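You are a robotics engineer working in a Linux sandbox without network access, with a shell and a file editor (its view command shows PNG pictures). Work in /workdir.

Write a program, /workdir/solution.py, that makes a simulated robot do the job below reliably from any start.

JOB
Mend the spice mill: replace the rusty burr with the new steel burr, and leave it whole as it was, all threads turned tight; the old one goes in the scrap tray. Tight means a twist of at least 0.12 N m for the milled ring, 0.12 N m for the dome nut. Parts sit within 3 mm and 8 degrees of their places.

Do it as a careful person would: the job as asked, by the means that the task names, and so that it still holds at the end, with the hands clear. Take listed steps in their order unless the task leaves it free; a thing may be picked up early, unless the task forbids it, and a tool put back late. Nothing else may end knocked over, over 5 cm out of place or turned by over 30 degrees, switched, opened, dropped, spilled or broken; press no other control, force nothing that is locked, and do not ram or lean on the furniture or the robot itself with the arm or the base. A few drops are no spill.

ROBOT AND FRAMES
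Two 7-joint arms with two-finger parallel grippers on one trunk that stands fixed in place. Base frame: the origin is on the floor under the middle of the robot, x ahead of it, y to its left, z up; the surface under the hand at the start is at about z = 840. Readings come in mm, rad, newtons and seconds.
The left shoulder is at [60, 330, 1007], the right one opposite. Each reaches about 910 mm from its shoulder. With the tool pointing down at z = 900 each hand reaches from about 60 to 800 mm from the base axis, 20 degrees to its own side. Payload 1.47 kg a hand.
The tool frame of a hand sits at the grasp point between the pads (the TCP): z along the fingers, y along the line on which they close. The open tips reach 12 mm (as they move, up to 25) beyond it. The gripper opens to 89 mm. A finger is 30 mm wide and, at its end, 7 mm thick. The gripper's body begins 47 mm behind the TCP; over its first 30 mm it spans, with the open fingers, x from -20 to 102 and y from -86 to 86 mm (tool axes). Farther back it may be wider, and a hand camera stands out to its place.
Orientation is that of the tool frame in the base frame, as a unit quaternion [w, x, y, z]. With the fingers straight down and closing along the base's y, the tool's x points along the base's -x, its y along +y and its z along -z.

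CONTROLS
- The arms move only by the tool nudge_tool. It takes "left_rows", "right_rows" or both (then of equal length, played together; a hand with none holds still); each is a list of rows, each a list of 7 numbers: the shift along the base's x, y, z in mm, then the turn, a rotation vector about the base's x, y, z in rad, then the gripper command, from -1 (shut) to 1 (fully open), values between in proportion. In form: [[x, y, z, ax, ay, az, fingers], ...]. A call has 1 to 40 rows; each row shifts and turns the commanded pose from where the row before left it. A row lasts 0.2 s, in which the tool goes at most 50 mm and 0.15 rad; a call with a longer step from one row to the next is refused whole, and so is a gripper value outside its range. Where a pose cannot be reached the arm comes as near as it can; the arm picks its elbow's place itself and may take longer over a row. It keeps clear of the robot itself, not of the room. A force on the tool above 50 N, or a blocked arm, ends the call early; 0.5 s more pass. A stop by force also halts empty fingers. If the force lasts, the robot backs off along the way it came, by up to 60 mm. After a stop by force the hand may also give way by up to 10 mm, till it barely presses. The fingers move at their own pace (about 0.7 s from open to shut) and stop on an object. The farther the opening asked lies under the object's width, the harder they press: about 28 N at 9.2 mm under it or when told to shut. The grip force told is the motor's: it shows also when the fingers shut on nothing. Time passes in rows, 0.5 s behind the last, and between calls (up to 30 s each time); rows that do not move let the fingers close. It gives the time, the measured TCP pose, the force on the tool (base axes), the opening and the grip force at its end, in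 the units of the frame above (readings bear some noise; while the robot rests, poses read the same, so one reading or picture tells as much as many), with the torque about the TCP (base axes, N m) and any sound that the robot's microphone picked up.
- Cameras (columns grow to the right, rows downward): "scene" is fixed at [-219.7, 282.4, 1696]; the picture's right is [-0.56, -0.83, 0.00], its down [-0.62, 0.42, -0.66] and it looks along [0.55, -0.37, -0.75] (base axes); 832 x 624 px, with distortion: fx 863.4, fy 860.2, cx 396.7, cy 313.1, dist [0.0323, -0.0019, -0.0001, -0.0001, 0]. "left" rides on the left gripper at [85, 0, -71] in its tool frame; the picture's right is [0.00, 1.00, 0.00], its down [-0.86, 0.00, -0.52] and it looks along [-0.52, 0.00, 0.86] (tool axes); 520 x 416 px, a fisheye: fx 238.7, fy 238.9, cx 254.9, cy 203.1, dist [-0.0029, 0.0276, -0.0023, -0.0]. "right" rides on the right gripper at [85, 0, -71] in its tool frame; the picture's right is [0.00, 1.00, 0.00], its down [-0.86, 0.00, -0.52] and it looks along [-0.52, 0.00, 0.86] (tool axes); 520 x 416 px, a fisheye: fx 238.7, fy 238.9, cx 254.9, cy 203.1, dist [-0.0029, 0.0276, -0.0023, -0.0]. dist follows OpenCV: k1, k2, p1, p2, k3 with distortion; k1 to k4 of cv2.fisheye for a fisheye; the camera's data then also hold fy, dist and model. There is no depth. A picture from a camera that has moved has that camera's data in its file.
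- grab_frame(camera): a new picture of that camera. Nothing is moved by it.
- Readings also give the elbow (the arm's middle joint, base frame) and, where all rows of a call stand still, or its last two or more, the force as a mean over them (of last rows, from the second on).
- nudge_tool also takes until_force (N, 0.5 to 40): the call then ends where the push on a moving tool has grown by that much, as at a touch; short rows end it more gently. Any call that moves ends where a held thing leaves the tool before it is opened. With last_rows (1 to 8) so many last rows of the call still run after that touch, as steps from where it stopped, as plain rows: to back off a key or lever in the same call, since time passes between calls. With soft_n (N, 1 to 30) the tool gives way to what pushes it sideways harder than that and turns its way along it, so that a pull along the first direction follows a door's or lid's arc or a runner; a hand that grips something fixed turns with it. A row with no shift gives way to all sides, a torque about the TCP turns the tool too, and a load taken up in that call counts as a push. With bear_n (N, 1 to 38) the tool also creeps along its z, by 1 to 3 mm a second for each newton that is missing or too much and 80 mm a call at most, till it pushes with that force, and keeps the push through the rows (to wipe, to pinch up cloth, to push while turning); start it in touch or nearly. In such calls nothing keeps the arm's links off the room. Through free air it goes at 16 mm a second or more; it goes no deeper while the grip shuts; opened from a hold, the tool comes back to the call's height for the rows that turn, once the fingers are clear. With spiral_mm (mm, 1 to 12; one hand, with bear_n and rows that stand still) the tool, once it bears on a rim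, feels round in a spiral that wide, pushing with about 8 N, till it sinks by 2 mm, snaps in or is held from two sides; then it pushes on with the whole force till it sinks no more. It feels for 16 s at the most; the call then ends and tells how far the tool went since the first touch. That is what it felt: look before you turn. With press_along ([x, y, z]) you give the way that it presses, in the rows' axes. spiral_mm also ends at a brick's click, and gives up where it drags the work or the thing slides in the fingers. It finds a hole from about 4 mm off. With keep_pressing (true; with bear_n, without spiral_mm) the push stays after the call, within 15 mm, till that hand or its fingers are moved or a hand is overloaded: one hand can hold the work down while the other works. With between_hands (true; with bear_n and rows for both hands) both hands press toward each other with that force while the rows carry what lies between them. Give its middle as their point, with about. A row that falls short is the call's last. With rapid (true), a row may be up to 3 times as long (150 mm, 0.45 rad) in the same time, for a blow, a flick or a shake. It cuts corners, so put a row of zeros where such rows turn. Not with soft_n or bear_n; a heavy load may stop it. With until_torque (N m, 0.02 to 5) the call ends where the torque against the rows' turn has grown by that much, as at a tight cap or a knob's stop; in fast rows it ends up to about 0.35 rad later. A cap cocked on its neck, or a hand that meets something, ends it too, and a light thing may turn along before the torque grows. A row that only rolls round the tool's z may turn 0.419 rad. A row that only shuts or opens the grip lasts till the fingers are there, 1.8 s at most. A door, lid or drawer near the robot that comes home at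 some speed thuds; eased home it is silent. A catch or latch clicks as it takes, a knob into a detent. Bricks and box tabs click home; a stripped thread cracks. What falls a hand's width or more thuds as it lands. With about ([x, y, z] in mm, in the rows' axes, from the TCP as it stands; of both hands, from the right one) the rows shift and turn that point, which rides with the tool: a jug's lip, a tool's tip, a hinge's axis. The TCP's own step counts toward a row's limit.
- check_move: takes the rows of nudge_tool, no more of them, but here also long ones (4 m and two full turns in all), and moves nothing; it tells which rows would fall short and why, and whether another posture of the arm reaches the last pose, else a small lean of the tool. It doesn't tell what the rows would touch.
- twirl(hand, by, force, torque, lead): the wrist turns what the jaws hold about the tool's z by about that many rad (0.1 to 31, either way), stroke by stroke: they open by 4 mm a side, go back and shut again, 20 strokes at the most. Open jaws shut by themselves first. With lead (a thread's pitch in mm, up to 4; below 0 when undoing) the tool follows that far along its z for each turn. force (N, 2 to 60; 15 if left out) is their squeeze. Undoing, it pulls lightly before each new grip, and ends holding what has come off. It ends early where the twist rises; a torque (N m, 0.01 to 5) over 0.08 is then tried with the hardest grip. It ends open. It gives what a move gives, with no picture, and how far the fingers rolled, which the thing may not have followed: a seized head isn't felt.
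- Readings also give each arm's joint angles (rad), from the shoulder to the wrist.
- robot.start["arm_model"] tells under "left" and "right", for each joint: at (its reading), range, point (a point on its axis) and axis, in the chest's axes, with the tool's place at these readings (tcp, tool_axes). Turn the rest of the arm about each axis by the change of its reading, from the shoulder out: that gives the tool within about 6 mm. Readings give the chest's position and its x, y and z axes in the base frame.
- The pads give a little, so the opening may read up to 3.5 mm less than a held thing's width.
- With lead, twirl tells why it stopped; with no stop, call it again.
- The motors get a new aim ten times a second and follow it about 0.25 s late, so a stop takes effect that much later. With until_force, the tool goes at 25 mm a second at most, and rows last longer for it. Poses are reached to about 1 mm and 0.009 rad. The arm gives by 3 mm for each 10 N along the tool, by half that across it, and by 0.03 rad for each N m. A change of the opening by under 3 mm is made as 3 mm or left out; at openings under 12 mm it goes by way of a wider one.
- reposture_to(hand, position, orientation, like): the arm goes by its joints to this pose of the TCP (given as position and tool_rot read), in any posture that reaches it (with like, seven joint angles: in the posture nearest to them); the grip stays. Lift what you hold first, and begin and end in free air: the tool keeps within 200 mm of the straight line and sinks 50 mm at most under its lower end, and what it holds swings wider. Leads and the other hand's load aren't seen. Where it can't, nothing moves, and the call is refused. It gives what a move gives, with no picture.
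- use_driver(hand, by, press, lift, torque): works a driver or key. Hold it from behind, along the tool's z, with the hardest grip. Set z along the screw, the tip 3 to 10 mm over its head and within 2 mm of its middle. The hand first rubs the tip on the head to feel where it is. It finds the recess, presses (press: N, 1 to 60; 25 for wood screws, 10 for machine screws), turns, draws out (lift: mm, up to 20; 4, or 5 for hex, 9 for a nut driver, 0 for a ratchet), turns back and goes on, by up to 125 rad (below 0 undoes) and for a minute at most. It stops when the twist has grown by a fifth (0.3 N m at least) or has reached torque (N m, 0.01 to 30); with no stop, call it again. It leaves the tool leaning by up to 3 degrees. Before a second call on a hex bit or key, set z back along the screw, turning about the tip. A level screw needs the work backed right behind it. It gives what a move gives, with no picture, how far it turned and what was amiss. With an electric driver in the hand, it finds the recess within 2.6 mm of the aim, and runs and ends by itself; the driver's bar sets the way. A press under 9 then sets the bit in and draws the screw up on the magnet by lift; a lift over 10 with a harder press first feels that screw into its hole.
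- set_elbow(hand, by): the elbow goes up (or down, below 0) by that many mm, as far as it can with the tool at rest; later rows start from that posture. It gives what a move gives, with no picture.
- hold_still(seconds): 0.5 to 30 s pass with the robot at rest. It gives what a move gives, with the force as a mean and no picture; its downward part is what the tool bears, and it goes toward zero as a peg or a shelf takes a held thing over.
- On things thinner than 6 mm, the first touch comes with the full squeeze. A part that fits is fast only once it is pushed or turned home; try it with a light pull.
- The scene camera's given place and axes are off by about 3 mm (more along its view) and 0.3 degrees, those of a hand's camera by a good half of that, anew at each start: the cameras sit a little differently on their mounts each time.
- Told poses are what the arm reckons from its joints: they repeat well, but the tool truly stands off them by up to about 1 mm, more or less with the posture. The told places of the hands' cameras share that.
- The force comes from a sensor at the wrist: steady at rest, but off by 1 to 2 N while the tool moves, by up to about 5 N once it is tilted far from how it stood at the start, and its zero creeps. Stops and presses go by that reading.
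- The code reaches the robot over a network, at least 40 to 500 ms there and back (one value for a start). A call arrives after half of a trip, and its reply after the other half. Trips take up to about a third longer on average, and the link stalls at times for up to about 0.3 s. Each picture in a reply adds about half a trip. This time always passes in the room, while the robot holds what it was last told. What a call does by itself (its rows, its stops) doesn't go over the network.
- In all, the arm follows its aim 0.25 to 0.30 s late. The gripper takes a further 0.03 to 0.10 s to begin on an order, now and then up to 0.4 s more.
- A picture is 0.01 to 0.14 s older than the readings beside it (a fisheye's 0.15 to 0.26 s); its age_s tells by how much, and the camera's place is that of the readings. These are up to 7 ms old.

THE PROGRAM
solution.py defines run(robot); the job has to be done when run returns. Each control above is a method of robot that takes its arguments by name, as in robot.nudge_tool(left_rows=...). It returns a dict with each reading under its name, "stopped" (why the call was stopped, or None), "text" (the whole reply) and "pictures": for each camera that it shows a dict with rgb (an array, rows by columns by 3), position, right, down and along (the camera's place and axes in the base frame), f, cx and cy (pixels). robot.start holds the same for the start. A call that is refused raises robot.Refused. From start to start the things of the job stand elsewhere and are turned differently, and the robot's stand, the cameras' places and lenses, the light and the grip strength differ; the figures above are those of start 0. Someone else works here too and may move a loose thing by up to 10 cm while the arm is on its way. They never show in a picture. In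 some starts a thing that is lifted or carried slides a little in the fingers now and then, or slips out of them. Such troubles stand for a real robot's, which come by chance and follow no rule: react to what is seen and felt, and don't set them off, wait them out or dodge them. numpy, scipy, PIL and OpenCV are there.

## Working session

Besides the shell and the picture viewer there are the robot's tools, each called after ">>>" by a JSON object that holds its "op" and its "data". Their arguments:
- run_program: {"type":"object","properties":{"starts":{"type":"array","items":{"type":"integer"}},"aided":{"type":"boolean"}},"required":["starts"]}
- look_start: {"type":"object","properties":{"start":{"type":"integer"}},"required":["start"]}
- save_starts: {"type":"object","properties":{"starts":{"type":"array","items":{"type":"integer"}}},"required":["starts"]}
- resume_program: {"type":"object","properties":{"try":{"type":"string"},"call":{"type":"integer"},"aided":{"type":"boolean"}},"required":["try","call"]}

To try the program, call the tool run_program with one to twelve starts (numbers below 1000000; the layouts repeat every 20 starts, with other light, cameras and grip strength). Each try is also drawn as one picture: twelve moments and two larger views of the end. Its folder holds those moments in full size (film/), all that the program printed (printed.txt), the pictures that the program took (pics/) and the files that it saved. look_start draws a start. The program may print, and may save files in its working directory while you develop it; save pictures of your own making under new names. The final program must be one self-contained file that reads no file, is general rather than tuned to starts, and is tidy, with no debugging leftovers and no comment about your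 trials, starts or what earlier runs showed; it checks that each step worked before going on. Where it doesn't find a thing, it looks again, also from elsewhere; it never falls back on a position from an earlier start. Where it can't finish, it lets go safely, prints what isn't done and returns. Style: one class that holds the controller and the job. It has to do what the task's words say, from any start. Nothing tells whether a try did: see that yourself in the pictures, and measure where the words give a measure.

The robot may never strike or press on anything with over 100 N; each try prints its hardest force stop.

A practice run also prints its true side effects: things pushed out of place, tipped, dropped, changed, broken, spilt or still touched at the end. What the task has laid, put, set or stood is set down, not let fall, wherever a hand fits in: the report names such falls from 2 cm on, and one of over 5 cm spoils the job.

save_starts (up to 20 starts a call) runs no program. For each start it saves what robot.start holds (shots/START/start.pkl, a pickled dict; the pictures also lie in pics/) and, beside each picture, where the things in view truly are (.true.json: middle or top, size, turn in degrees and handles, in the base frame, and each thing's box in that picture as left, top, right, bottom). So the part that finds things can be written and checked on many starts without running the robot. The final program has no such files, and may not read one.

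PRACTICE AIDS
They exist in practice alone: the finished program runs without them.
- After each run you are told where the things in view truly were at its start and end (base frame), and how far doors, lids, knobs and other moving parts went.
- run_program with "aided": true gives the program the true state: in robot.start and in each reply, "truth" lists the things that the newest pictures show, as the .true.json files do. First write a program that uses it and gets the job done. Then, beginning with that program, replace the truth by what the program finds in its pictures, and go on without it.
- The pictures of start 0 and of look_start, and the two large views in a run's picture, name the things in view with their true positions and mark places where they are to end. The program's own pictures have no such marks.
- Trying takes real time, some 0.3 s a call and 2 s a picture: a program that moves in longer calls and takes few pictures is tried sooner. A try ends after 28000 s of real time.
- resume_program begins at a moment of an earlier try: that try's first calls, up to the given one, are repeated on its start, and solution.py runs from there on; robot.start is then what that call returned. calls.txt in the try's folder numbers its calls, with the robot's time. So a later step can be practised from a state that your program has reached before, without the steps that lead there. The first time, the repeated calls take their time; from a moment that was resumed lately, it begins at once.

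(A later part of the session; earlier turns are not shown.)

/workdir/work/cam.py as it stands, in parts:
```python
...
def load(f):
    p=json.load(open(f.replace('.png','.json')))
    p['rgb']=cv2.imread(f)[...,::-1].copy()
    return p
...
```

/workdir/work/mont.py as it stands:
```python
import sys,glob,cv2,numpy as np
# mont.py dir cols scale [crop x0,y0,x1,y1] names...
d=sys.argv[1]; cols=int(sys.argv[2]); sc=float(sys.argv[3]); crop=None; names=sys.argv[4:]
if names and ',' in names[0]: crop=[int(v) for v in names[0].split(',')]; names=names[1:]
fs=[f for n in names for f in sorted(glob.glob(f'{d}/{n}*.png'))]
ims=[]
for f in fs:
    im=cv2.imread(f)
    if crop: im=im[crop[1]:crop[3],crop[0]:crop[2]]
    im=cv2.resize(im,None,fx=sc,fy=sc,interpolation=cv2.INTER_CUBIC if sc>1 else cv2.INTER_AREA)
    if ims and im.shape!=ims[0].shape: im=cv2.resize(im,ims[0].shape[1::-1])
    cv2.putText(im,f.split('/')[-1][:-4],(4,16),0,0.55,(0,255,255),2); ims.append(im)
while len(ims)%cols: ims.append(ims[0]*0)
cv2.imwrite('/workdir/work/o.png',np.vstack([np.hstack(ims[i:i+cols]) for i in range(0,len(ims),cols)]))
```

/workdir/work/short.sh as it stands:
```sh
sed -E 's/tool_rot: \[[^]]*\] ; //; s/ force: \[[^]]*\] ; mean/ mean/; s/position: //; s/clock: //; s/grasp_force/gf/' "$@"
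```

View /workdir/work/o.png

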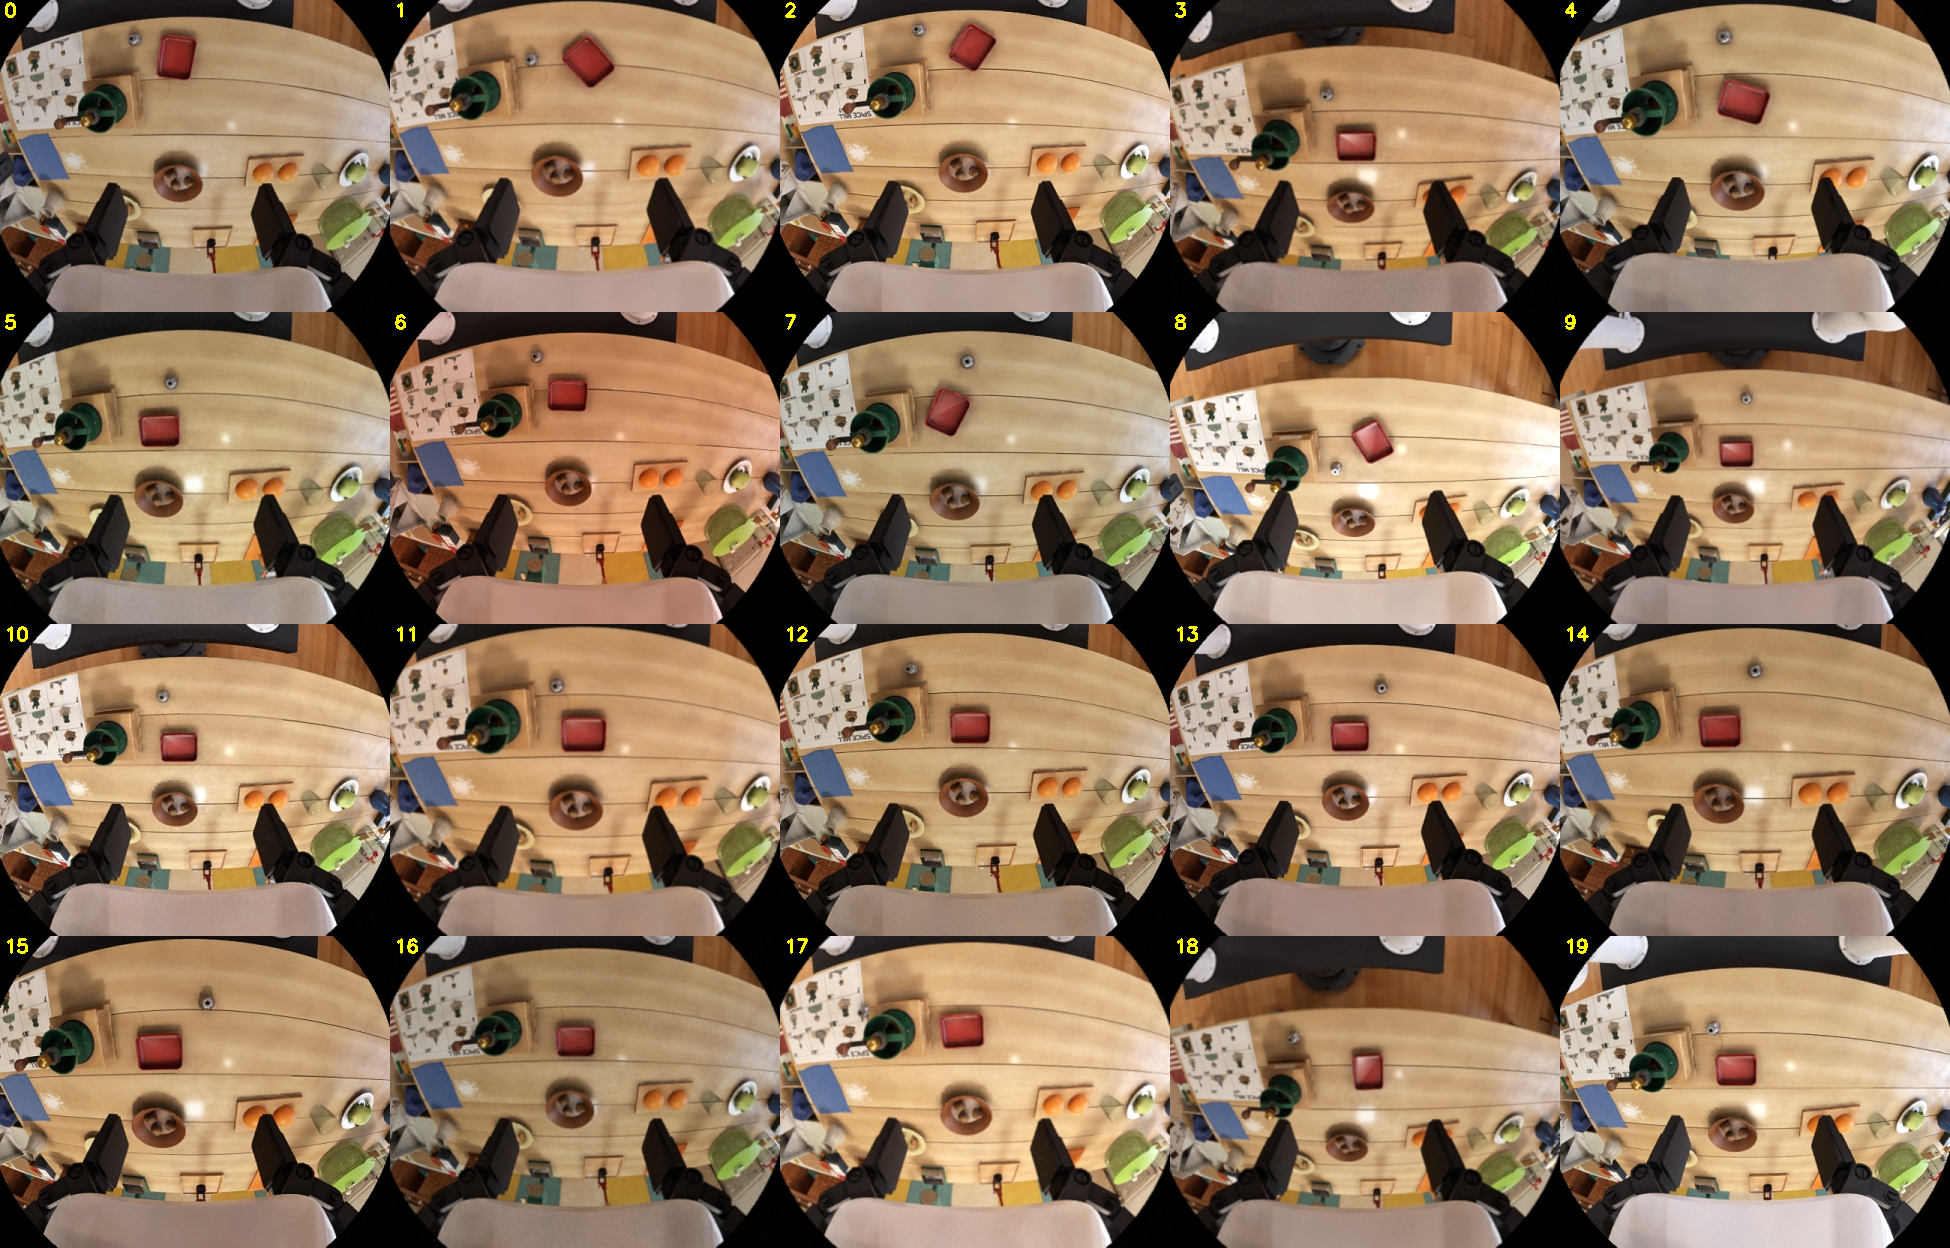

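```bash
cd /workdir; python3 - <<'E'
import json,glob,pickle,numpy as np
for s in range(20):
    T={}
    for f in glob.glob(f'shots/{s}/pics/*.true.json'):
        d=json.load(open(f))
        for t in (d if isinstance(d,list) else d.get('things',d)): T[t['name']]=t
    m=np.array(T['dome nut']['centre'][:2]); 
    st=pickle.load(open(f'shots/{s}/start.pkl','rb'))
    print(s,m,'burr',np.array(T['new steel burr']['centre'][:2])-m,'tray',np.array(T['scrap tray']['centre'][:2])-m,T['scrap tray']['yaw'],'leaf',np.array(T['spice mill leaflet']['centre'][:2])-m, 'L',st['left_position'],'R',st['right_position'],'chest',st['chest position'])
print(sorted(T))
E
ls runs/00[2-9]_start13/pics/*.png runs/011_start13/pics/*.png | wc -l; for r in 002 005 007 008 009 010 011; do echo $r $(ls runs/${r}_start13/pics/*.png | xargs -n1 basename | sed 's/.png//' | tr '\n' ' '); done
```

```text
0 [370. -30.] burr [-142.   57.] tray [-91. 155.] -9.0 leaf [ -57. -274.] L [358.5, 157.8, 1205.6] R [366.8, -138.1, 1153.6] chest [0.1, -0.2, 1007.0]
1 [ 370. -180.] burr [-57. 105.] tray [-44. 235.] 42.0 leaf [ -50. -290.] L [389.6, 39.5, 1195.6] R [285.9, -267.7, 1211.7] chest [-0.1, 0.0, 1007.1]
2 [370. -80.] burr [-144.   47.] tray [-92. 176.] 148.0 leaf [ -50. -295.] L [381.2, 91.5, 1225.9] R [341.6, -191.2, 1243.5] chest [0.0, -0.0, 1007.0]
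3 [420.  20.] burr [-82. 105.] tray [ 50. 170.] -90.0 leaf [ -50. -295.] L [335.6, 202.2, 1173.9] R [382.6, -84.1, 1224.0] chest [-0.1, 0.0, 1007.0]
4 [370. -80.] burr [-118.  134.] tray [ 21. 171.] -107.0 leaf [ -50. -295.] L [376.5, 107.3, 1149.9] R [333.0, -206.6, 1164.8] chest [0.0, -0.0, 1007.0]
5 [370. -80.] burr [-67. 202.] tray [ 50. 170.] -90.0 leaf [ -57. -292.] L [353.9, 167.8, 1194.8] R [337.6, -197.9, 1157.2] chest [-0.1, 0.1, 1007.1]
6 [370. -30.] burr [-130.   78.] tray [-24. 155.] 87.0 leaf [ -50. -295.] L [358.1, 158.5, 1245.0] R [362.6, -147.4, 1202.0] chest [-0.2, -0.0, 1007.0]
7 [370. -30.] burr [-118.  192.] tray [ -2. 145.] 153.0 leaf [ -50. -295.] L [352.7, 170.6, 1185.5] R [361.3, -151.2, 1218.5] chest [-0.1, 0.1, 1007.0]
8 [470.  20.] burr [ 51. 106.] tray [-28. 207.] 30.0 leaf [ -55. -288.] L [339.2, 195.6, 1199.2] R [369.8, -129.6, 1141.5] chest [0.1, -0.2, 1006.8]
9 [ 420. -130.] burr [-114.  200.] tray [ 50. 170.] -90.0 leaf [ -54. -280.] L [309.5, 84.0, 1247.3] R [331.5, -209.7, 1221.9] chest [-0.1, -0.1, 1007.0]
10 [420. -80.] burr [-89. 132.] tray [ 50. 170.] -90.0 leaf [ -50. -295.] L [372.0, 121.7, 1232.6] R [353.5, -168.8, 1227.1] chest [-0.1, 0.1, 1007.1]
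11 [370. -80.] burr [-60. 112.] tray [ 50. 170.] -90.0 leaf [ -51. -292.] L [383.2, 83.4, 1166.8] R [353.0, -169.4, 1149.2] chest [-0.2, -0.1, 1006.8]
12 [370. -80.] burr [-105.   26.] tray [ 50. 170.] -90.0 leaf [ -52. -297.] L [380.4, 92.5, 1221.8] R [320.7, -225.3, 1231.1] chest [-0.0, -0.0, 1007.0]
13 [370. -30.] burr [-79. 249.] tray [ 50. 170.] -90.0 leaf [ -50. -295.] L [353.3, 168.9, 1231.3] R [366.9, -136.3, 1222.5] chest [-0.0, -0.1, 1007.0]
14 [ 370. -180.] burr [-88. 251.] tray [ 50. 170.] -90.0 leaf [ -50. -295.] L [386.4, 64.5, 1185.8] R [301.9, -249.5, 1180.6] chest [0.0, 0.0, 1007.0]
15 [ 370. -130.] burr [-55. 269.] tray [ 50. 170.] -90.0 leaf [ -50. -295.] L [376.6, 107.3, 1146.1] R [341.4, -192.3, 1164.2] chest [0.0, 0.0, 1006.9]
16 [370. -80.] burr [  19. -118.] tray [ 50. 170.] -90.0 leaf [ -50. -295.] L [377.5, 103.7, 1231.4] R [316.2, -232.0, 1227.3] chest [0.0, 0.1, 1007.0]
17 [370. -80.] burr [ -47. -107.] tray [ 20. 143.] -86.0 leaf [ -50. -295.] L [383.1, 82.0, 1196.6] R [328.5, -213.2, 1215.2] chest [0.2, -0.1, 1006.9]
18 [470.  20.] burr [-123.   25.] tray [-24. 218.] 4.0 leaf [ -50. -295.] L [326.4, 217.3, 1206.9] R [368.7, -130.3, 1228.6] chest [0.1, -0.1, 1007.2]
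19 [ 370. -180.] burr [-54. 119.] tray [ 50. 170.] -90.0 leaf [ -57. -290.] L [318.8, 27.0, 1174.3] R [413.6, -443.1, 1149.6] chest [-0.1, -0.1, 1007.1]
['bean jug', 'blue rag', 'brass spacer', 'dome nut', 'mill crank', 'mill hopper', 'milled ring', 'new steel burr', 'nut bowl', 'rusty burr', 'scrap', 'scrap tray', 'spice mill base', 'spice mill leaflet', 'walnut']
106
002 000_left 000_right 000_scene 003_left 006_left 009_left 011_left 014_left 016_left 021_left 025_left
005 034_scene 037_left 041_left 045_left 047_left 049_left 051_left 053_left 055_left 056_scene
007 085_left 089_left 091_left 094_left 096_left 098_left 102_left 105_left 109_left 111_left 112_scene
008 113_scene 116_left 118_left 120_left 122_left 123_scene 127_left 130_left 133_left 134_scene 136_left 138_left 140_left 144_left 147_left 151_left 153_left 155_left 157_left 158_scene
009 162_scene 165_left 171_left 172_scene 174_left 178_left 181_left 183_left 184_scene 187_left 190_left 196_left 198_left 202_left 204_left 207_left
010 219_left 221_left 231_left 233_left 236_left 244_left 246_left 249_left 253_left 256_left 259_left 263_left 266_left 269_left 280_left
011 281_left 292_left 294_left 298_left 306_left 308_left 311_left 314_left 317_left 321_left 324_left 327_left 330_left 334_left 337_left 349_left 353_left
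```

```bash
cd /workdir; python3 work/mont.py runs/010_start13/pics 5 0.75 219 221 231 233 236 244 246 249 253 256 259 263 266 269 280
```

```text
(no output)
```

View /workdir/work/o.png

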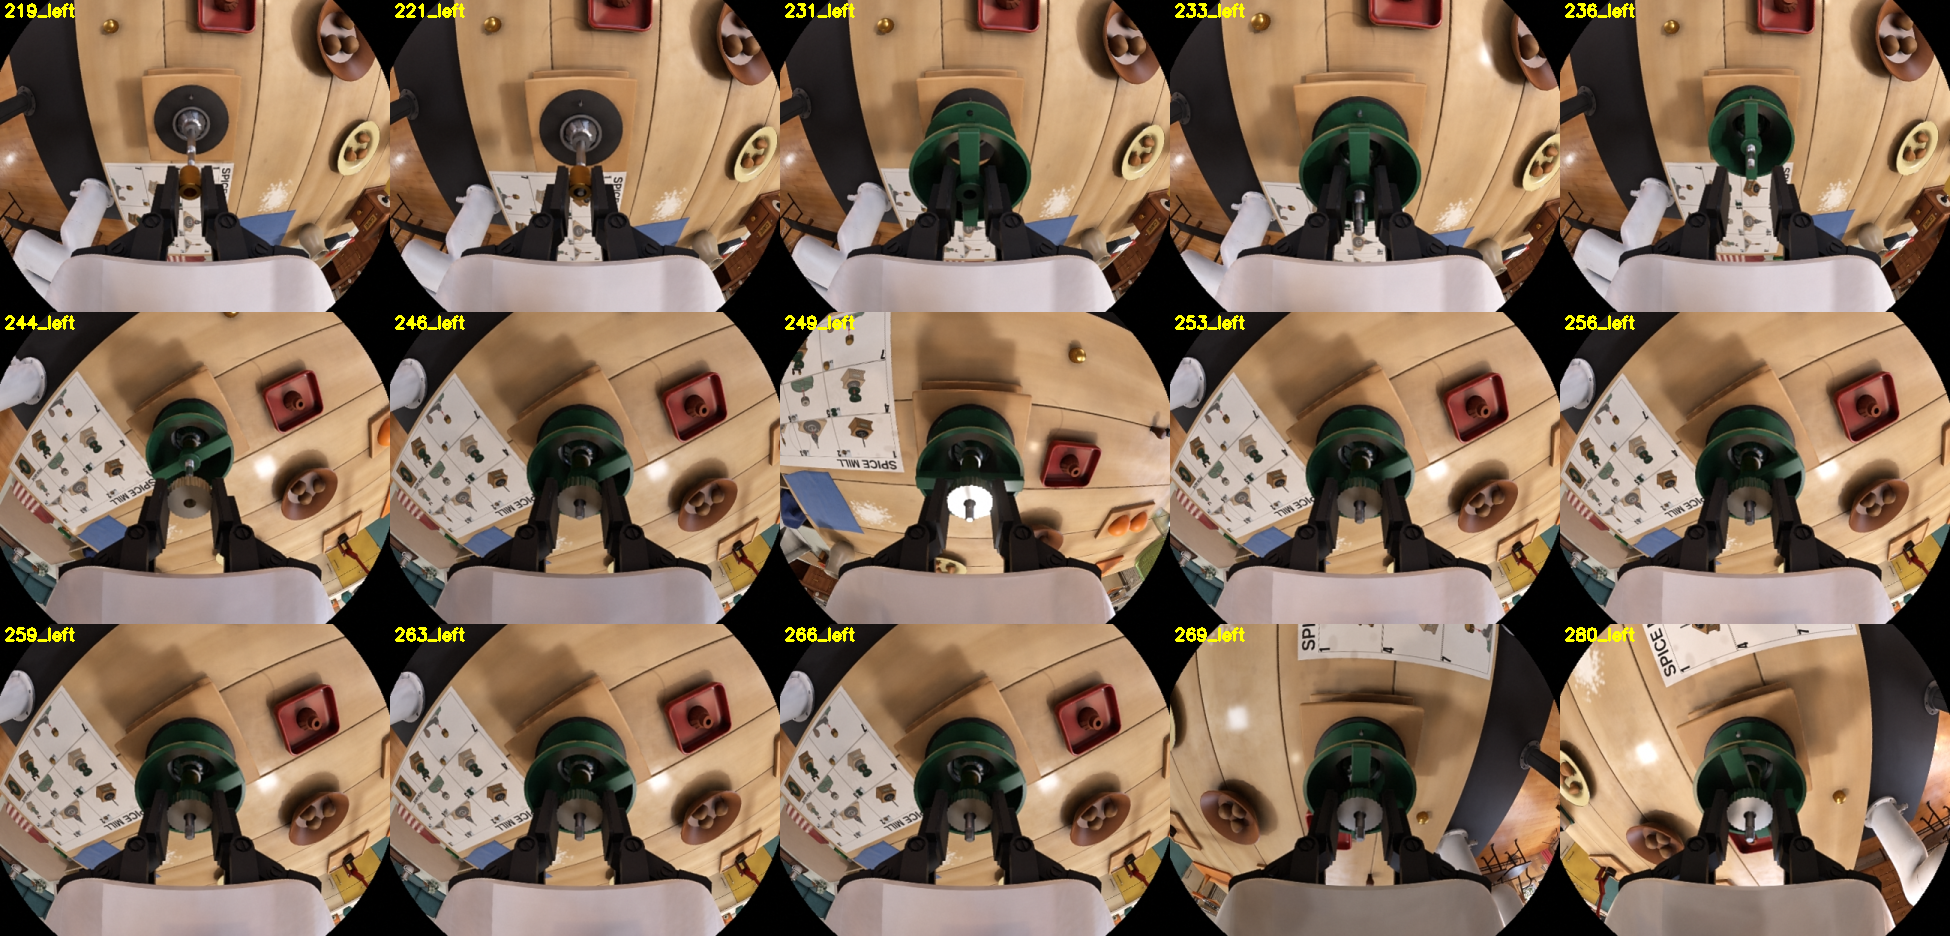

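```bash
cd /workdir; python3 work/mont.py runs/009_start13/pics 4 0.9 165 171 174 178 181 183 187 190 196 198 202 204; cp work/o.png work/o1.png;  python3 work/mont.py runs/002_start13/pics 4 0.9 003 006 009 011 014 016 021 025
```

```text
(no output)
```

View /workdir/work/o1.png

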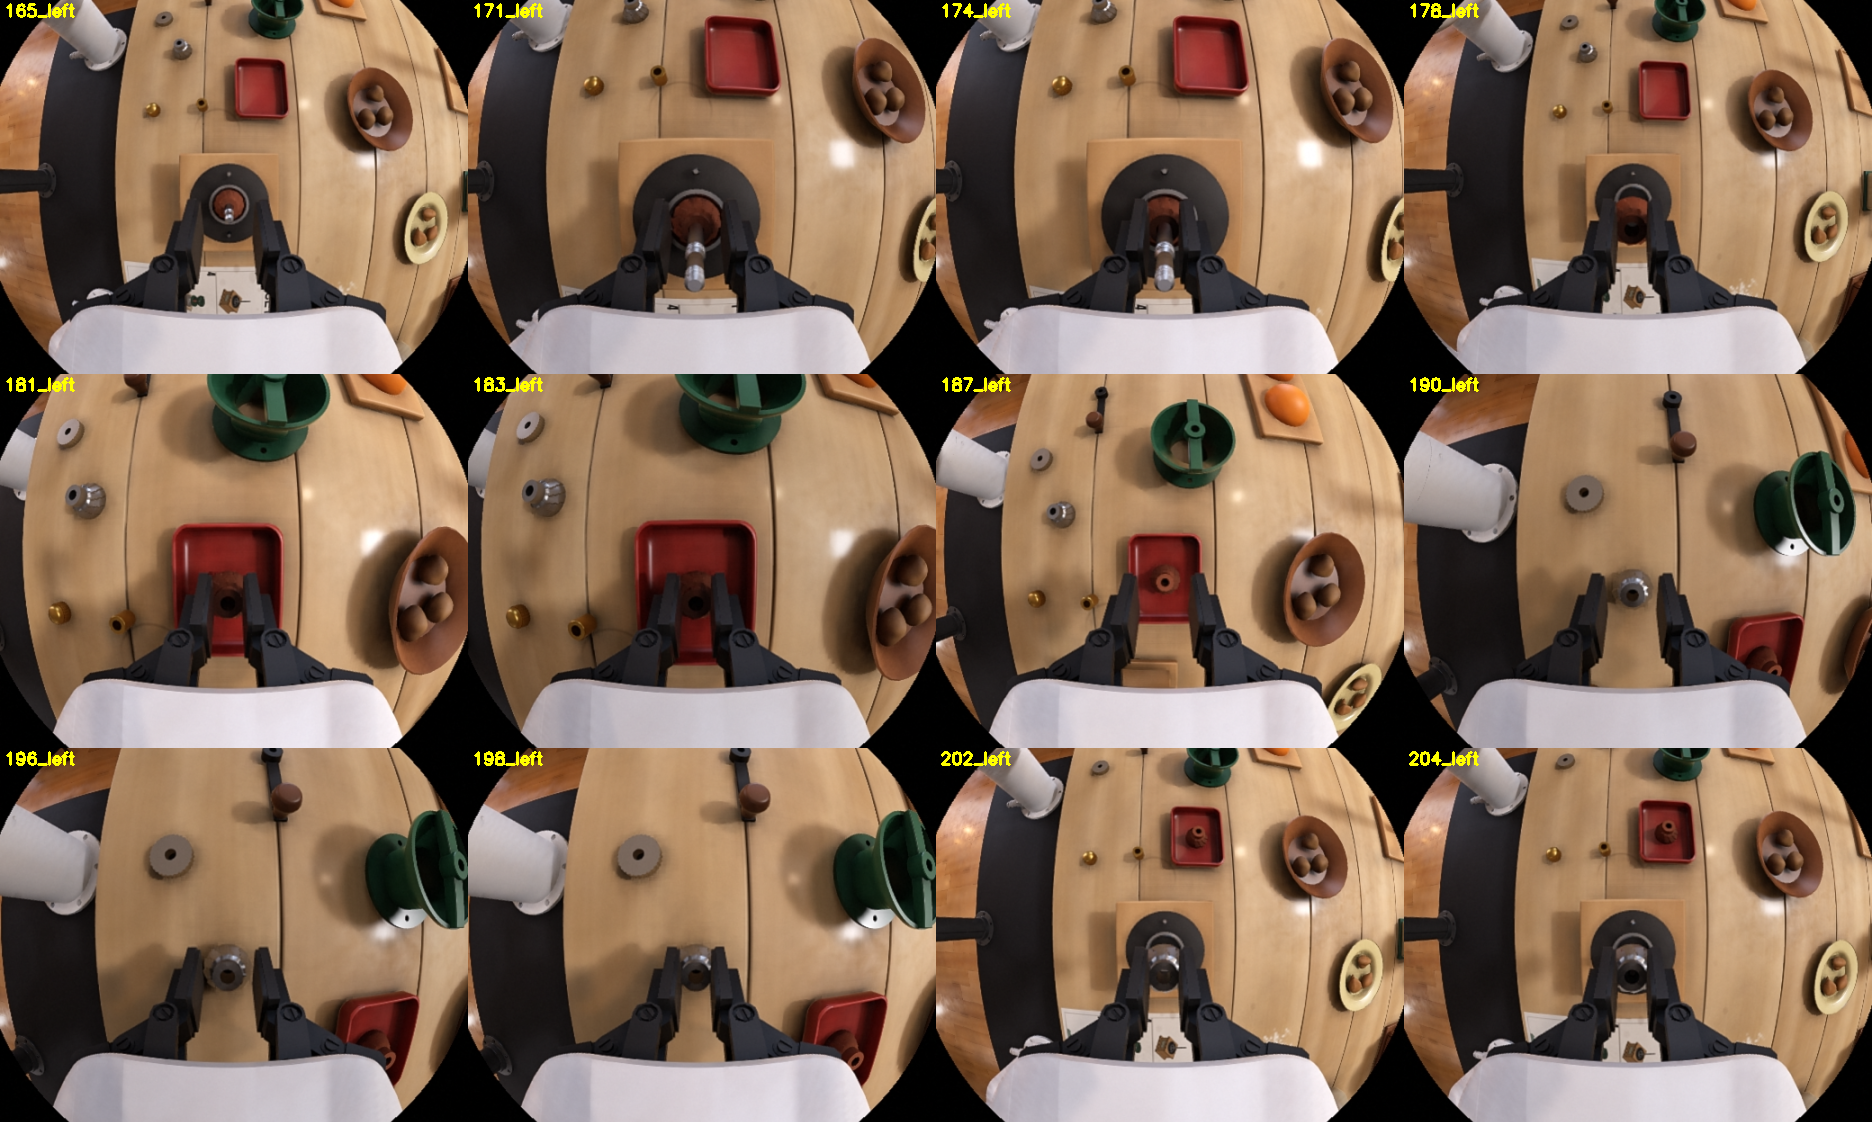

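View /workdir/work/o.png

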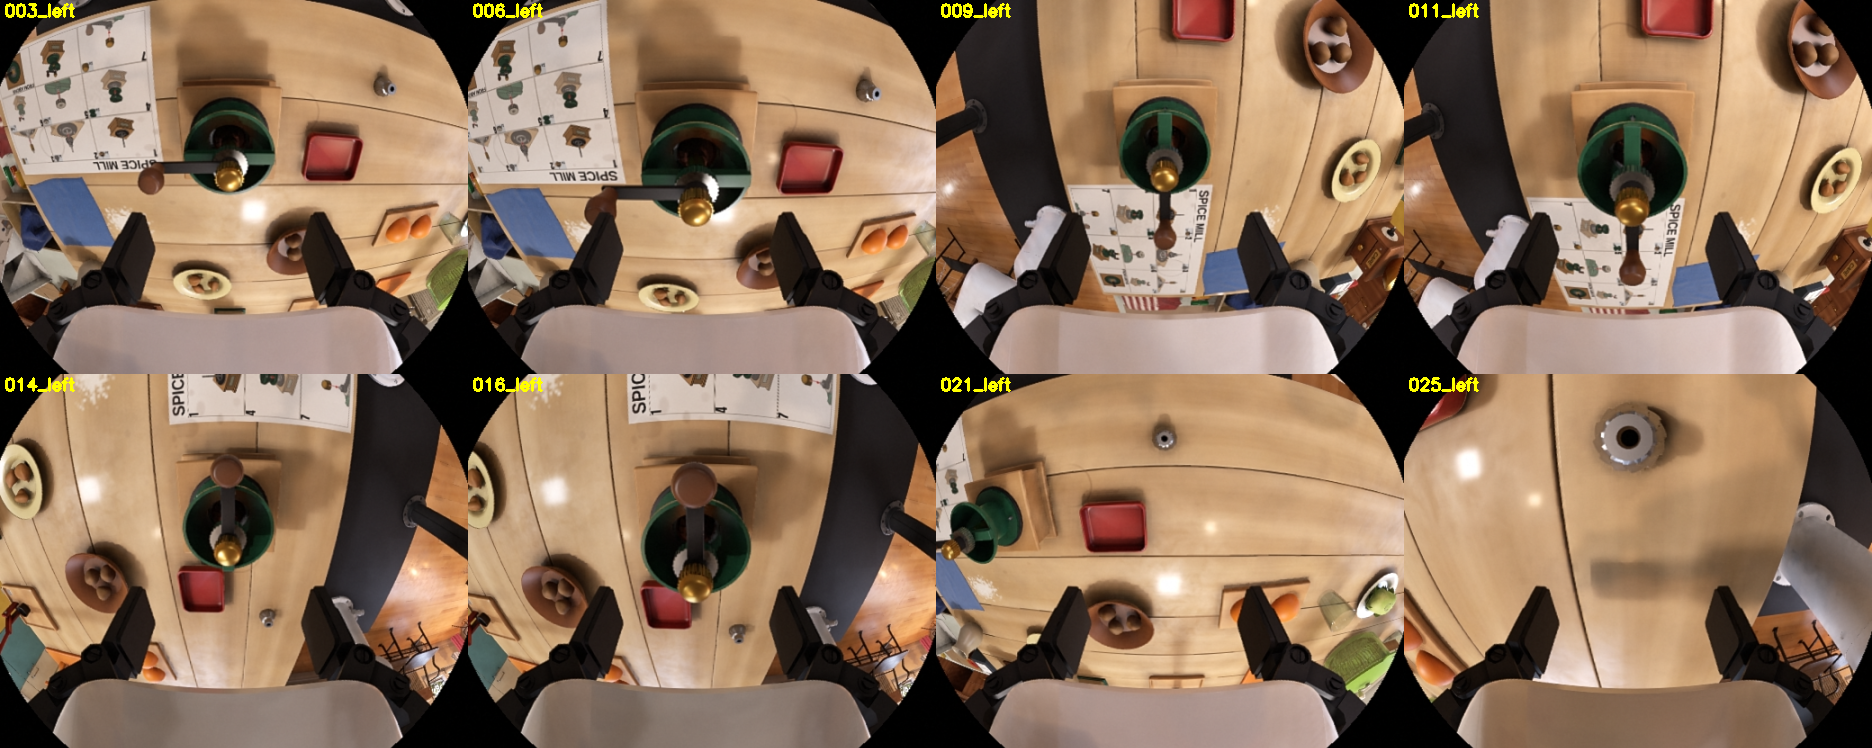

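```bash
cd /workdir; sed -n '/^def run/,$p' runs/010_start13/solution.py; bash work/short.sh runs/010_start13/printed.txt | cut -c1-220 | head -70
```

```text
def run(robot):
    d = Dev(robot); h = 'left'; m = [370, -30]
    d.go(h, g=G(30), hold=2); d.go(h, d.cmd[h][0] + [0, 0, 100])
    d.go(h, [330, 111, 1060], down(-90)); d.go(h, [330, 111, 875]); d.go(h, g=G(5), hold=2, tag='spacer')
    d.go(h, [330, 111, 1050]); d.go(h, [370, -30, 1047], hold=1); d.pic(h)
    d.go(h, [370, -30, 965], step=4, until_force=4, tag='in'); d.pic(h); d.show('brass spacer')
    d.go(h, g=G(28), hold=2); d.go(h, [370, -30, 1050])
    d.go(h, [450, 290, 1050], g=G(30)); d.go(h, [450, 290, 918]); d.go(h, g=G(6), hold=2, tag='hopper')
    d.go(h, [450, 290, 1105]); d.go(h, [370, -30, 1105]); d.go(h, [370, -30, 1030], step=15, hold=1); d.pic(h)
    d.go(h, [370, -30, 980], step=3, until_force=6, tag='in'); d.pic(h); d.show('mill hopper')
    d.go(h, g=G(30), hold=2); d.go(h, [370, -30, 1050]); d.pic(h); d.show('mill hopper')
    d.go(h, [251, 300, 1050], g=G(44)); d.go(h, [251, 300, 866.5]); d.go(h, g=G(20), hold=2, tag='ring')
    d.go(h, [251, 300, 1045]); d.go(h, [370, -30, 1045]); 
    a = 2.85 - d.q7(h); d.go(h, None, down(-90 + math.degrees(a)), hold=1, tag='wound'); d.pic(h)
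    d.go(h, [370, -30, 1000], step=3, until_force=3, tag='in'); d.pic(h); d.show('milled ring')
    C = G(20); O = G(40)
    d.rows(h, [[0,0,-1.5,0,0,0,C]] + [[0]*6+[C]] * 2, tag='press')
    for k in range(9):
        n = 14 if k < 5 else 38
        r = d.rows(h, [[0,0,-1.25*5.7/n/6.283,0,0,-5.7/n,C]] * n + [[0]*6+[C]] * 2, until_torque=0.06, tag='stroke %d' % k)
        d.pic(h); d.show('milled ring')
        if r['stopped'] and k >= 5: break
        a = 2.85 - d.q7(h)
        d.rows(h, [[0,0,1.0,0,0,0,C], [0]*6+[O]] + [[0,0,0,0,0,a/14,O]] * 14 + [[0]*6+[O], [0]*6+[C], [0,0,-1.0,0,0,0,C]], tag='back')
    for k in range(10):
        d.rows(h, [[0,0,0,0,0,-0.04,C]] + [[0]*6+[C]] * 2, tag='tight')
        if abs(d.last['left_torque'][2]) > 0.3: break
    d.pic(h); d.show('milled ring', 'spice mill base', 'mill hopper')
## spacer | 466.3 ; [329.6, 111.5, 875.6] ; mean force: [0.11, 0.08, 0.06] ; torque: [0.03, 0.02, 0.0] ; width: 16.0 ; gf: 28.1 q7 1.48
## in | 472.2 ; [369.4, -29.8, 1019.6] ; force: [0.1, 0.1, -0.5] ; torque: [-0.01, 0.02, -0.01] ; width: 16.0 ; gf: 27.3 ; stopped in row 9 (left hand): FORCE q7 1.81
   T brass spacer [369.0, -30.0, 995.0] -90.0 1 [984.0, 1006.0]
## hopper | 480.0 ; [449.4, 290.7, 918.0] ; mean force: [-0.08, 0.22, 0.4] ; torque: [-0.08, -0.05, 0.0] ; width: 20.0 ; gf: 28.0 q7 1.20
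## in | 490.1 ; [370.5, -29.8, 987.6] ; force: [-0.1, 0.0, -2.4] ; torque: [0.02, -0.02, 0.0] ; width: 20.0 ; gf: 28.4 ; stopped in row 17 (left hand): FORCE q7 1.77
   T mill hopper [370.0, -30.0, 943.0] -90.0 0 [910.0, 976.0]
   T mill hopper [370.0, -30.0, 943.0] -90.0 0 [910.0, 976.0]
## ring | 498.8 ; [251.3, 300.5, 866.1] ; mean force: [-0.18, 0.33, 0.03] ; torque: [-0.01, -0.04, 0.01] ; width: 31.1 ; gf: 28.1 q7 1.19
## wound | 506.1 ; [369.8, -29.1, 1044.9] ; force: [0.1, 0.1, -0.8] ; torque: [-0.01, 0.02, 0.0] ; width: 31.1 ; gf: 27.7 q7 2.76
## in | 509.6 ; [369.6, -29.2, 1009.1] ; force: [0.2, 0.4, 0.0] ; torque: [-0.07, 0.05, -0.01] ; width: 31.1 ; gf: 27.5 ; stopped in row 14 (left hand): FORCE q7 2.74
   T milled ring [370.0, -30.0, 988.0] 71.0 0 [983.0, 994.0]
## press | 511.0 ; [369.6, -29.2, 1009.1] ; mean force: [-0.13, 0.4, 2.3] ; torque: [-0.09, 0.05, -0.01] ; width: 31.1 ; gf: 27.9 q7 2.74
## stroke 0 | 516.4 ; [369.4, -29.8, 1008.0] ; mean force: [1.13, -0.1, 4.39] ; torque: [0.1, 0.0, 0.02] ; width: 31.1 ; gf: 27.8 q7 -2.28
   T milled ring [370.0, -30.0, 987.0] 105.0 0 [982.0, 992.0]
## back | 521.7 ; [369.8, -29.2, 1007.2] ; force: [-0.4, 0.2, 2.2] ; torque: [0.04, 0.03, 0.02] ; width: 30.8 ; gf: 27.9 q7 2.21
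## stroke 1 | 525.5 ; [369.5, -29.2, 1006.2] ; mean force: [0.41, 1.72, 3.95] ; torque: [-0.02, 0.02, 0.01] ; width: 30.8 ; gf: 27.8 q7 -2.84
   T milled ring [370.0, -30.0, 986.0] 137.0 0 [981.0, 991.0]
## back | 530.9 ; [369.9, -28.9, 1005.7] ; force: [1.1, -0.2, 1.3] ; torque: [0.03, 0.01, 0.02] ; width: 31.7 ; gf: 27.8 q7 2.19
## stroke 2 | 535.6 ; [369.6, -29.4, 1004.9] ; mean force: [-0.45, 2.26, 5.61] ; torque: [0.01, 0.02, 0.02] ; width: 31.7 ; gf: 27.9 q7 -2.85
   T milled ring [370.0, -30.0, 985.0] 171.0 0 [980.0, 990.0]
## back | 541.9 ; [369.7, -29.0, 1004.2] ; force: [-1.1, 2.7, 2.5] ; torque: [-0.02, 0.08, 0.0] ; width: 31.1 ; gf: 28.0 q7 2.27
## stroke 3 | 547.3 ; [369.3, -29.2, 1003.0] ; mean force: [0.29, 2.04, 3.66] ; torque: [0.0, 0.0, 0.02] ; width: 30.8 ; gf: 27.2 q7 -2.84
   T milled ring [370.0, -30.0, 984.0] -155.0 0 [979.0, 989.0]
## back | 552.6 ; [370.3, -30.0, 1002.5] ; force: [0.7, 0.4, 0.0] ; torque: [0.01, -0.04, 0.02] ; width: 31.7 ; gf: 27.9 q7 2.58
## stroke 4 | 556.5 ; [370.1, -29.7, 1001.5] ; mean force: [3.16, 0.76, 2.35] ; torque: [-0.01, 0.06, 0.01] ; width: 31.7 ; gf: 28.0 q7 -2.85
   T milled ring [370.0, -30.0, 983.0] -123.0 0 [978.0, 988.0]
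## back | 561.7 ; [369.9, -29.5, 1001.9] ; force: [-0.1, 0.8, 2.2] ; torque: [0.05, -0.02, 0.02] ; width: 31.1 ; gf: 27.7 q7 2.86
## stroke 5 | 572.0 ; [370.3, -29.5, 1000.6] ; mean force: [-0.02, -0.15, -0.19] ; torque: [0.06, 0.0, -0.02] ; width: 31.1 ; gf: 27.8 q7 -2.83
   T milled ring [370.0, -30.0, 982.0] -89.0 0 [977.0, 987.0]
## back | 577.3 ; [370.2, -29.4, 1001.1] ; force: [1.4, 0.7, -0.4] ; torque: [0.03, 0.04, 0.02] ; width: 31.7 ; gf: 28.1 q7 2.85
## stroke 6 | 582.9 ; [370.4, -29.0, 1000.4] ; force: [1.1, 1.7, 0.9] ; torque: [0.02, 0.12, -0.06] ; width: 31.7 ; gf: 27.7 ; stopped in row 25 (left hand): the torque grew by the amount asked; the commanded pose is now
   T milled ring [370.0, -30.0, 981.0] 73.0 0 [976.0, 986.0]
## tight | 584.3 ; [370.5, -29.1, 1000.3] ; mean force: [-0.07, 2.8, 1.01] ; torque: [0.02, 0.03, 0.05] ; width: 31.7 ; gf: 27.6 q7 -0.70
## tight | 585.5 ; [370.5, -29.1, 1000.3] ; mean force: [-0.05, 2.9, 0.75] ; torque: [0.04, 0.01, 0.16] ; width: 31.7 ; gf: 28.1 q7 -0.74
## tight | 586.8 ; [370.5, -29.3, 1000.3] ; mean force: [0.69, 0.12, 0.1] ; torque: [0.0, 0.07, 0.21] ; width: 31.7 ; gf: 27.6 q7 -0.78
## tight | 588.0 ; [370.5, -29.2, 1000.3] ; mean force: [0.35, 0.09, 0.04] ; torque: [0.03, -0.02, 0.11] ; width: 31.1 ; gf: 27.7 q7 -0.82
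## tight | 589.2 ; [370.5, -29.1, 1000.3] ; mean force: [0.14, -0.37, -0.04] ; torque: [0.04, 0.17, 0.17] ; width: 31.1 ; gf: 28.2 q7 -0.85
## tight | 590.5 ; [370.5, -29.0, 1000.3] ; mean force: [0.31, -0.17, 0.13] ; torque: [0.0, 0.14, 0.24] ; width: 31.1 ; gf: 27.4 q7 -0.90
## tight | 591.7 ; [370.5, -29.3, 1000.3] ; mean force: [0.33, -0.29, 0.0] ; torque: [-0.08, -0.09, 0.27] ; width: 30.8 ; gf: 27.7 q7 -0.94
## tight | 593.0 ; [370.6, -29.1, 1000.3] ; mean force: [0.03, -0.21, 0.11] ; torque: [0.02, 0.06, 0.26] ; width: 30.8 ; gf: 27.6 q7 -0.97
## tight | 594.2 ; [370.6, -29.1, 1000.2] ; mean force: [-0.32, 1.7, 0.32] ; torque: [0.04, -0.03, 0.31] ; width: 31.1 ; gf: 27.9 q7 -1.01
   T milled ring [370.0, -30.0, 981.0] 64.0 0 [976.0, 986.0]
   T spice mill base [370.0, -30.0, 923.0] -90.0 0 [840.0, 1007.0]
   T mill hopper [370.0, -30.0, 943.0] -90.0 0 [910.0, 976.0]
```

```bash
cd /workdir; python3 - <<'E'
import pickle
st=pickle.load(open('shots/0/start.pkl','rb'))
print(st.keys()); 
for j in st['arm_model']['left'].items(): print(j)
print(st['text'])
E
```

```text
dict_keys(['stopped', 'text', 'clock', 'left_position', 'left_tool_rot', 'left_force', 'left_torque', 'left_width', 'left_grasp_force', 'left_joint angles', 'left_elbow', 'right_position', 'right_tool_rot', 'right_force', 'right_torque', 'right_width', 'right_grasp_force', 'right_joint angles', 'right_elbow', 'chest position', 'chest axes', 'pictures', 'arm_model'])
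('at', [1.18438, -0.39759, -0.45745, 1.6825, -0.17593, 1.81375, -2.42601])
('range', [[-3.05433, 3.05433], [-2.02458, 2.05949], [-3.05433, 3.05433], [-0.05236, 3.15905], [-3.05433, 3.05433], [-1.65806, 3.10669], [-3.05433, 3.05433]])
('point', [[60.0, 330.0, 0.0], [60.0, 330.0, 0.0], [17.2, 435.1, 270.2], [55.1, 403.6, 288.4], [301.0, 208.2, 445.4], [301.0, 208.2, 445.4], [358.4, 158.1, 348.6]])
('axis', [[0.0, 0.0, -1.0], [0.9263, 0.3769, 0.0], [0.1459, -0.3586, -0.922], [0.6776, 0.7153, -0.171], [-0.7326, 0.636, -0.2425], [0.6558, 0.7549, -0.0013], [-0.0006, 0.0022, 1.0]])
('slides', [False, False, False, False, False, False, False])
('tcp', [358.5, 157.8, 198.8])
('tool_axes', [[-1.0, -0.0003, -0.0006], [-0.0003, 1.0, -0.0022], [0.0006, -0.0022, -1.0]])
clock: 0.0
left_position: [358.5, 157.8, 1205.6]
left_tool_rot: [0.0, 0.0, 1.0, -0.001]
left_force: [0.0, -0.1, 0.1]
left_torque: [0.01, 0.01, 0.0]
left_width: 88.7
left_grasp_force: 0.0
left_joint angles: [1.185, -0.398, -0.457, 1.682, -0.176, 1.813, -2.426]
left_elbow: [55.1, 404.0, 1294.9]
right_position: [366.8, -138.1, 1153.6]
right_tool_rot: [0.0, 0.0, 1.0, 0.0]
right_force: [0.0, 0.0, 0.0]
right_torque: [0.0, 0.0, 0.0]
right_width: 88.7
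right_grasp_force: 0.0
right_joint angles: [1.033, -0.379, -0.354, 1.85, -0.129, 1.648, -2.449]
right_elbow: [44.0, -393.0, 1297.1]
chest position: [0.1, -0.2, 1007.0]
chest axes: [[1.0, 0.0, 0.0], [0.0, 1.0, 0.0], [0.0, 0.0, 1.0]]
```

```bash
cd /workdir; df -h /workdir | tail -1; du -sh runs pics; cat runs/010_start13/calls.txt | tail -3; grep -h -o "stopped in row[^;]*" runs/0*/printed.txt | sed 's/[0-9]\+/N/g' | cut -c1-200 | sort | uniq -c | sort -rn | head; grep -h -o "out of reach.*" runs/0*/printed.txt | head -2 | cut -c1-400; grep -h "held thing" runs/012*/printed.txt | cut -c1-300; grep -h -A3 -B1 MOVED runs/012_start1/printed.txt | cut -c1-200 | head -5; head -22 runs/012_start1/printed.txt | cut -c1-160
```

```text
/dev/vda        252G  1.7G   80G   2% /
151M	runs
4.0K	pics
241 593.0 s nudge_tool
242 594.2 s nudge_tool
243 594.3 s grab_frame
      9 stopped in row N (left hand): FORCE qN N.N
      2 stopped in row N (left hand): the held thing left the tool
      1 stopped in row N (left hand): the torque grew by the amount asked
      1 stopped in row N (left hand): the force on the tool changed by as much as was asked
out of reach, approached as far as the arm can: row 3 (row 3: joint 1, 7 at its end (1 is at the shoulder); short by 3.0 mm and 0.14 rad) q7 -3.06
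out of reach, approached as far as the arm can: row 1 (row 1: joint 1, 7 at its end (1 is at the shoulder); short by 0.0 mm and 0.401 rad) q7 -3.06
up 11.7 burr [329.0, 60.0, 858.0] 14 rel [  -2.5    7.7 -223. ] w 4.8 stopped in row 5 (left hand): the held thing left the tool; the commanded pose is now the measured one
up 27.7 burr [394.0, 352.0, 854.0] 0 rel [   3.5    1.8 -159. ] w 3.9 stopped in row 4 (left hand): the held thing left the tool; the commanded pose is now the measured one
start 0.0 burr [313.0, -75.0, 854.0] 0 rel [ -76.6 -114.5 -341.6] w 88.8 
r 1.9 burr [313.0, -75.0, 854.0] 0 rel [ -76.7 -114.7 -341.6] w 88.8 
over 3.6 burr [313.0, -75.0, 854.0] 0 rel [  -0.3    0.5 -206.3] w 36.0 
near 5.2 burr [313.0, -75.0, 854.0] 0 rel [  0.    0.3 -66.5] w 36.0 
shut 8.9 burr [313.0, -74.0, 855.0] 0 rel [  0.    0.7 -29.5] w 18.0 
up 10.8 burr [313.0, -75.0, 1050.0] 0 rel [  0.1  -0.1 -30.6] w 18.0 
carried 13.2 burr [370.0, 200.0, 1050.0] 0 rel [  0.6   0.  -30.2] w 18.0 
down 15.1 burr [291.0, 150.0, 865.0] 0 rel [  0.7  -0.4 -30.4] w 18.0 
set 18.4 burr [291.0, 150.0, 854.0] 0 rel [  0.1   0.3 -30.3] w 36.3 
over 21.1 burr [291.0, 150.0, 854.0] 0 rel [   0.5   -0.3 -206.1] w 36.3 
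near 22.6 burr [260.0, 159.0, 854.0] 0 rel [-29.3   8.6 -66.2] w 36.3 
shut 26.8 burr [218.0, 173.0, 854.0] 0 rel [-41.2  12.9 -30.1] w 4.8 
up 28.6 burr [218.0, 173.0, 854.0] 0 rel [ -42.3   14.5 -226.8] w 4.8 
carried 30.7 burr [218.0, 173.0, 854.0] 0 rel [-152.2  -26.  -226.4] w 4.8 
down 33.1 burr [218.0, 173.0, 854.0] 0 rel [-102.7   23.5  -41.5] w 4.8 
set 36.8 burr [218.0, 173.0, 854.0] 0 rel [-102.8   23.5  -21.3] w 35.7 
over 39.9 burr [218.0, 173.0, 854.0] 0 rel [ 8.000e-01 -2.000e-01 -2.056e+02] w 35.7 
near 41.5 burr [218.0, 173.0, 854.0] 0 rel [ -0.3  -0.3 -66. ] w 35.7 
shut 45.2 burr [218.0, 174.0, 855.0] 0 rel [  0.4   0.3 -29.2] w 18.0 
up 46.9 burr [219.0, 173.0, 1050.0] 0 rel [  0.5   0.2 -30.1] w 18.0 
carried 49.2 burr [369.0, 200.0, 1050.0] 0 rel [  0.1   0.1 -29.9] w 18.0 
down 51.7 burr [351.0, 150.0, 865.0] 0 rel [  0.7   0.2 -30.1] w 18.0 
```

```bash
cd /workdir; python3 work/mont.py runs/005_start13/pics 4 1.6 130,110,390,330 037 041 045 047 049 051 053 055
```

```text
(no output)
```

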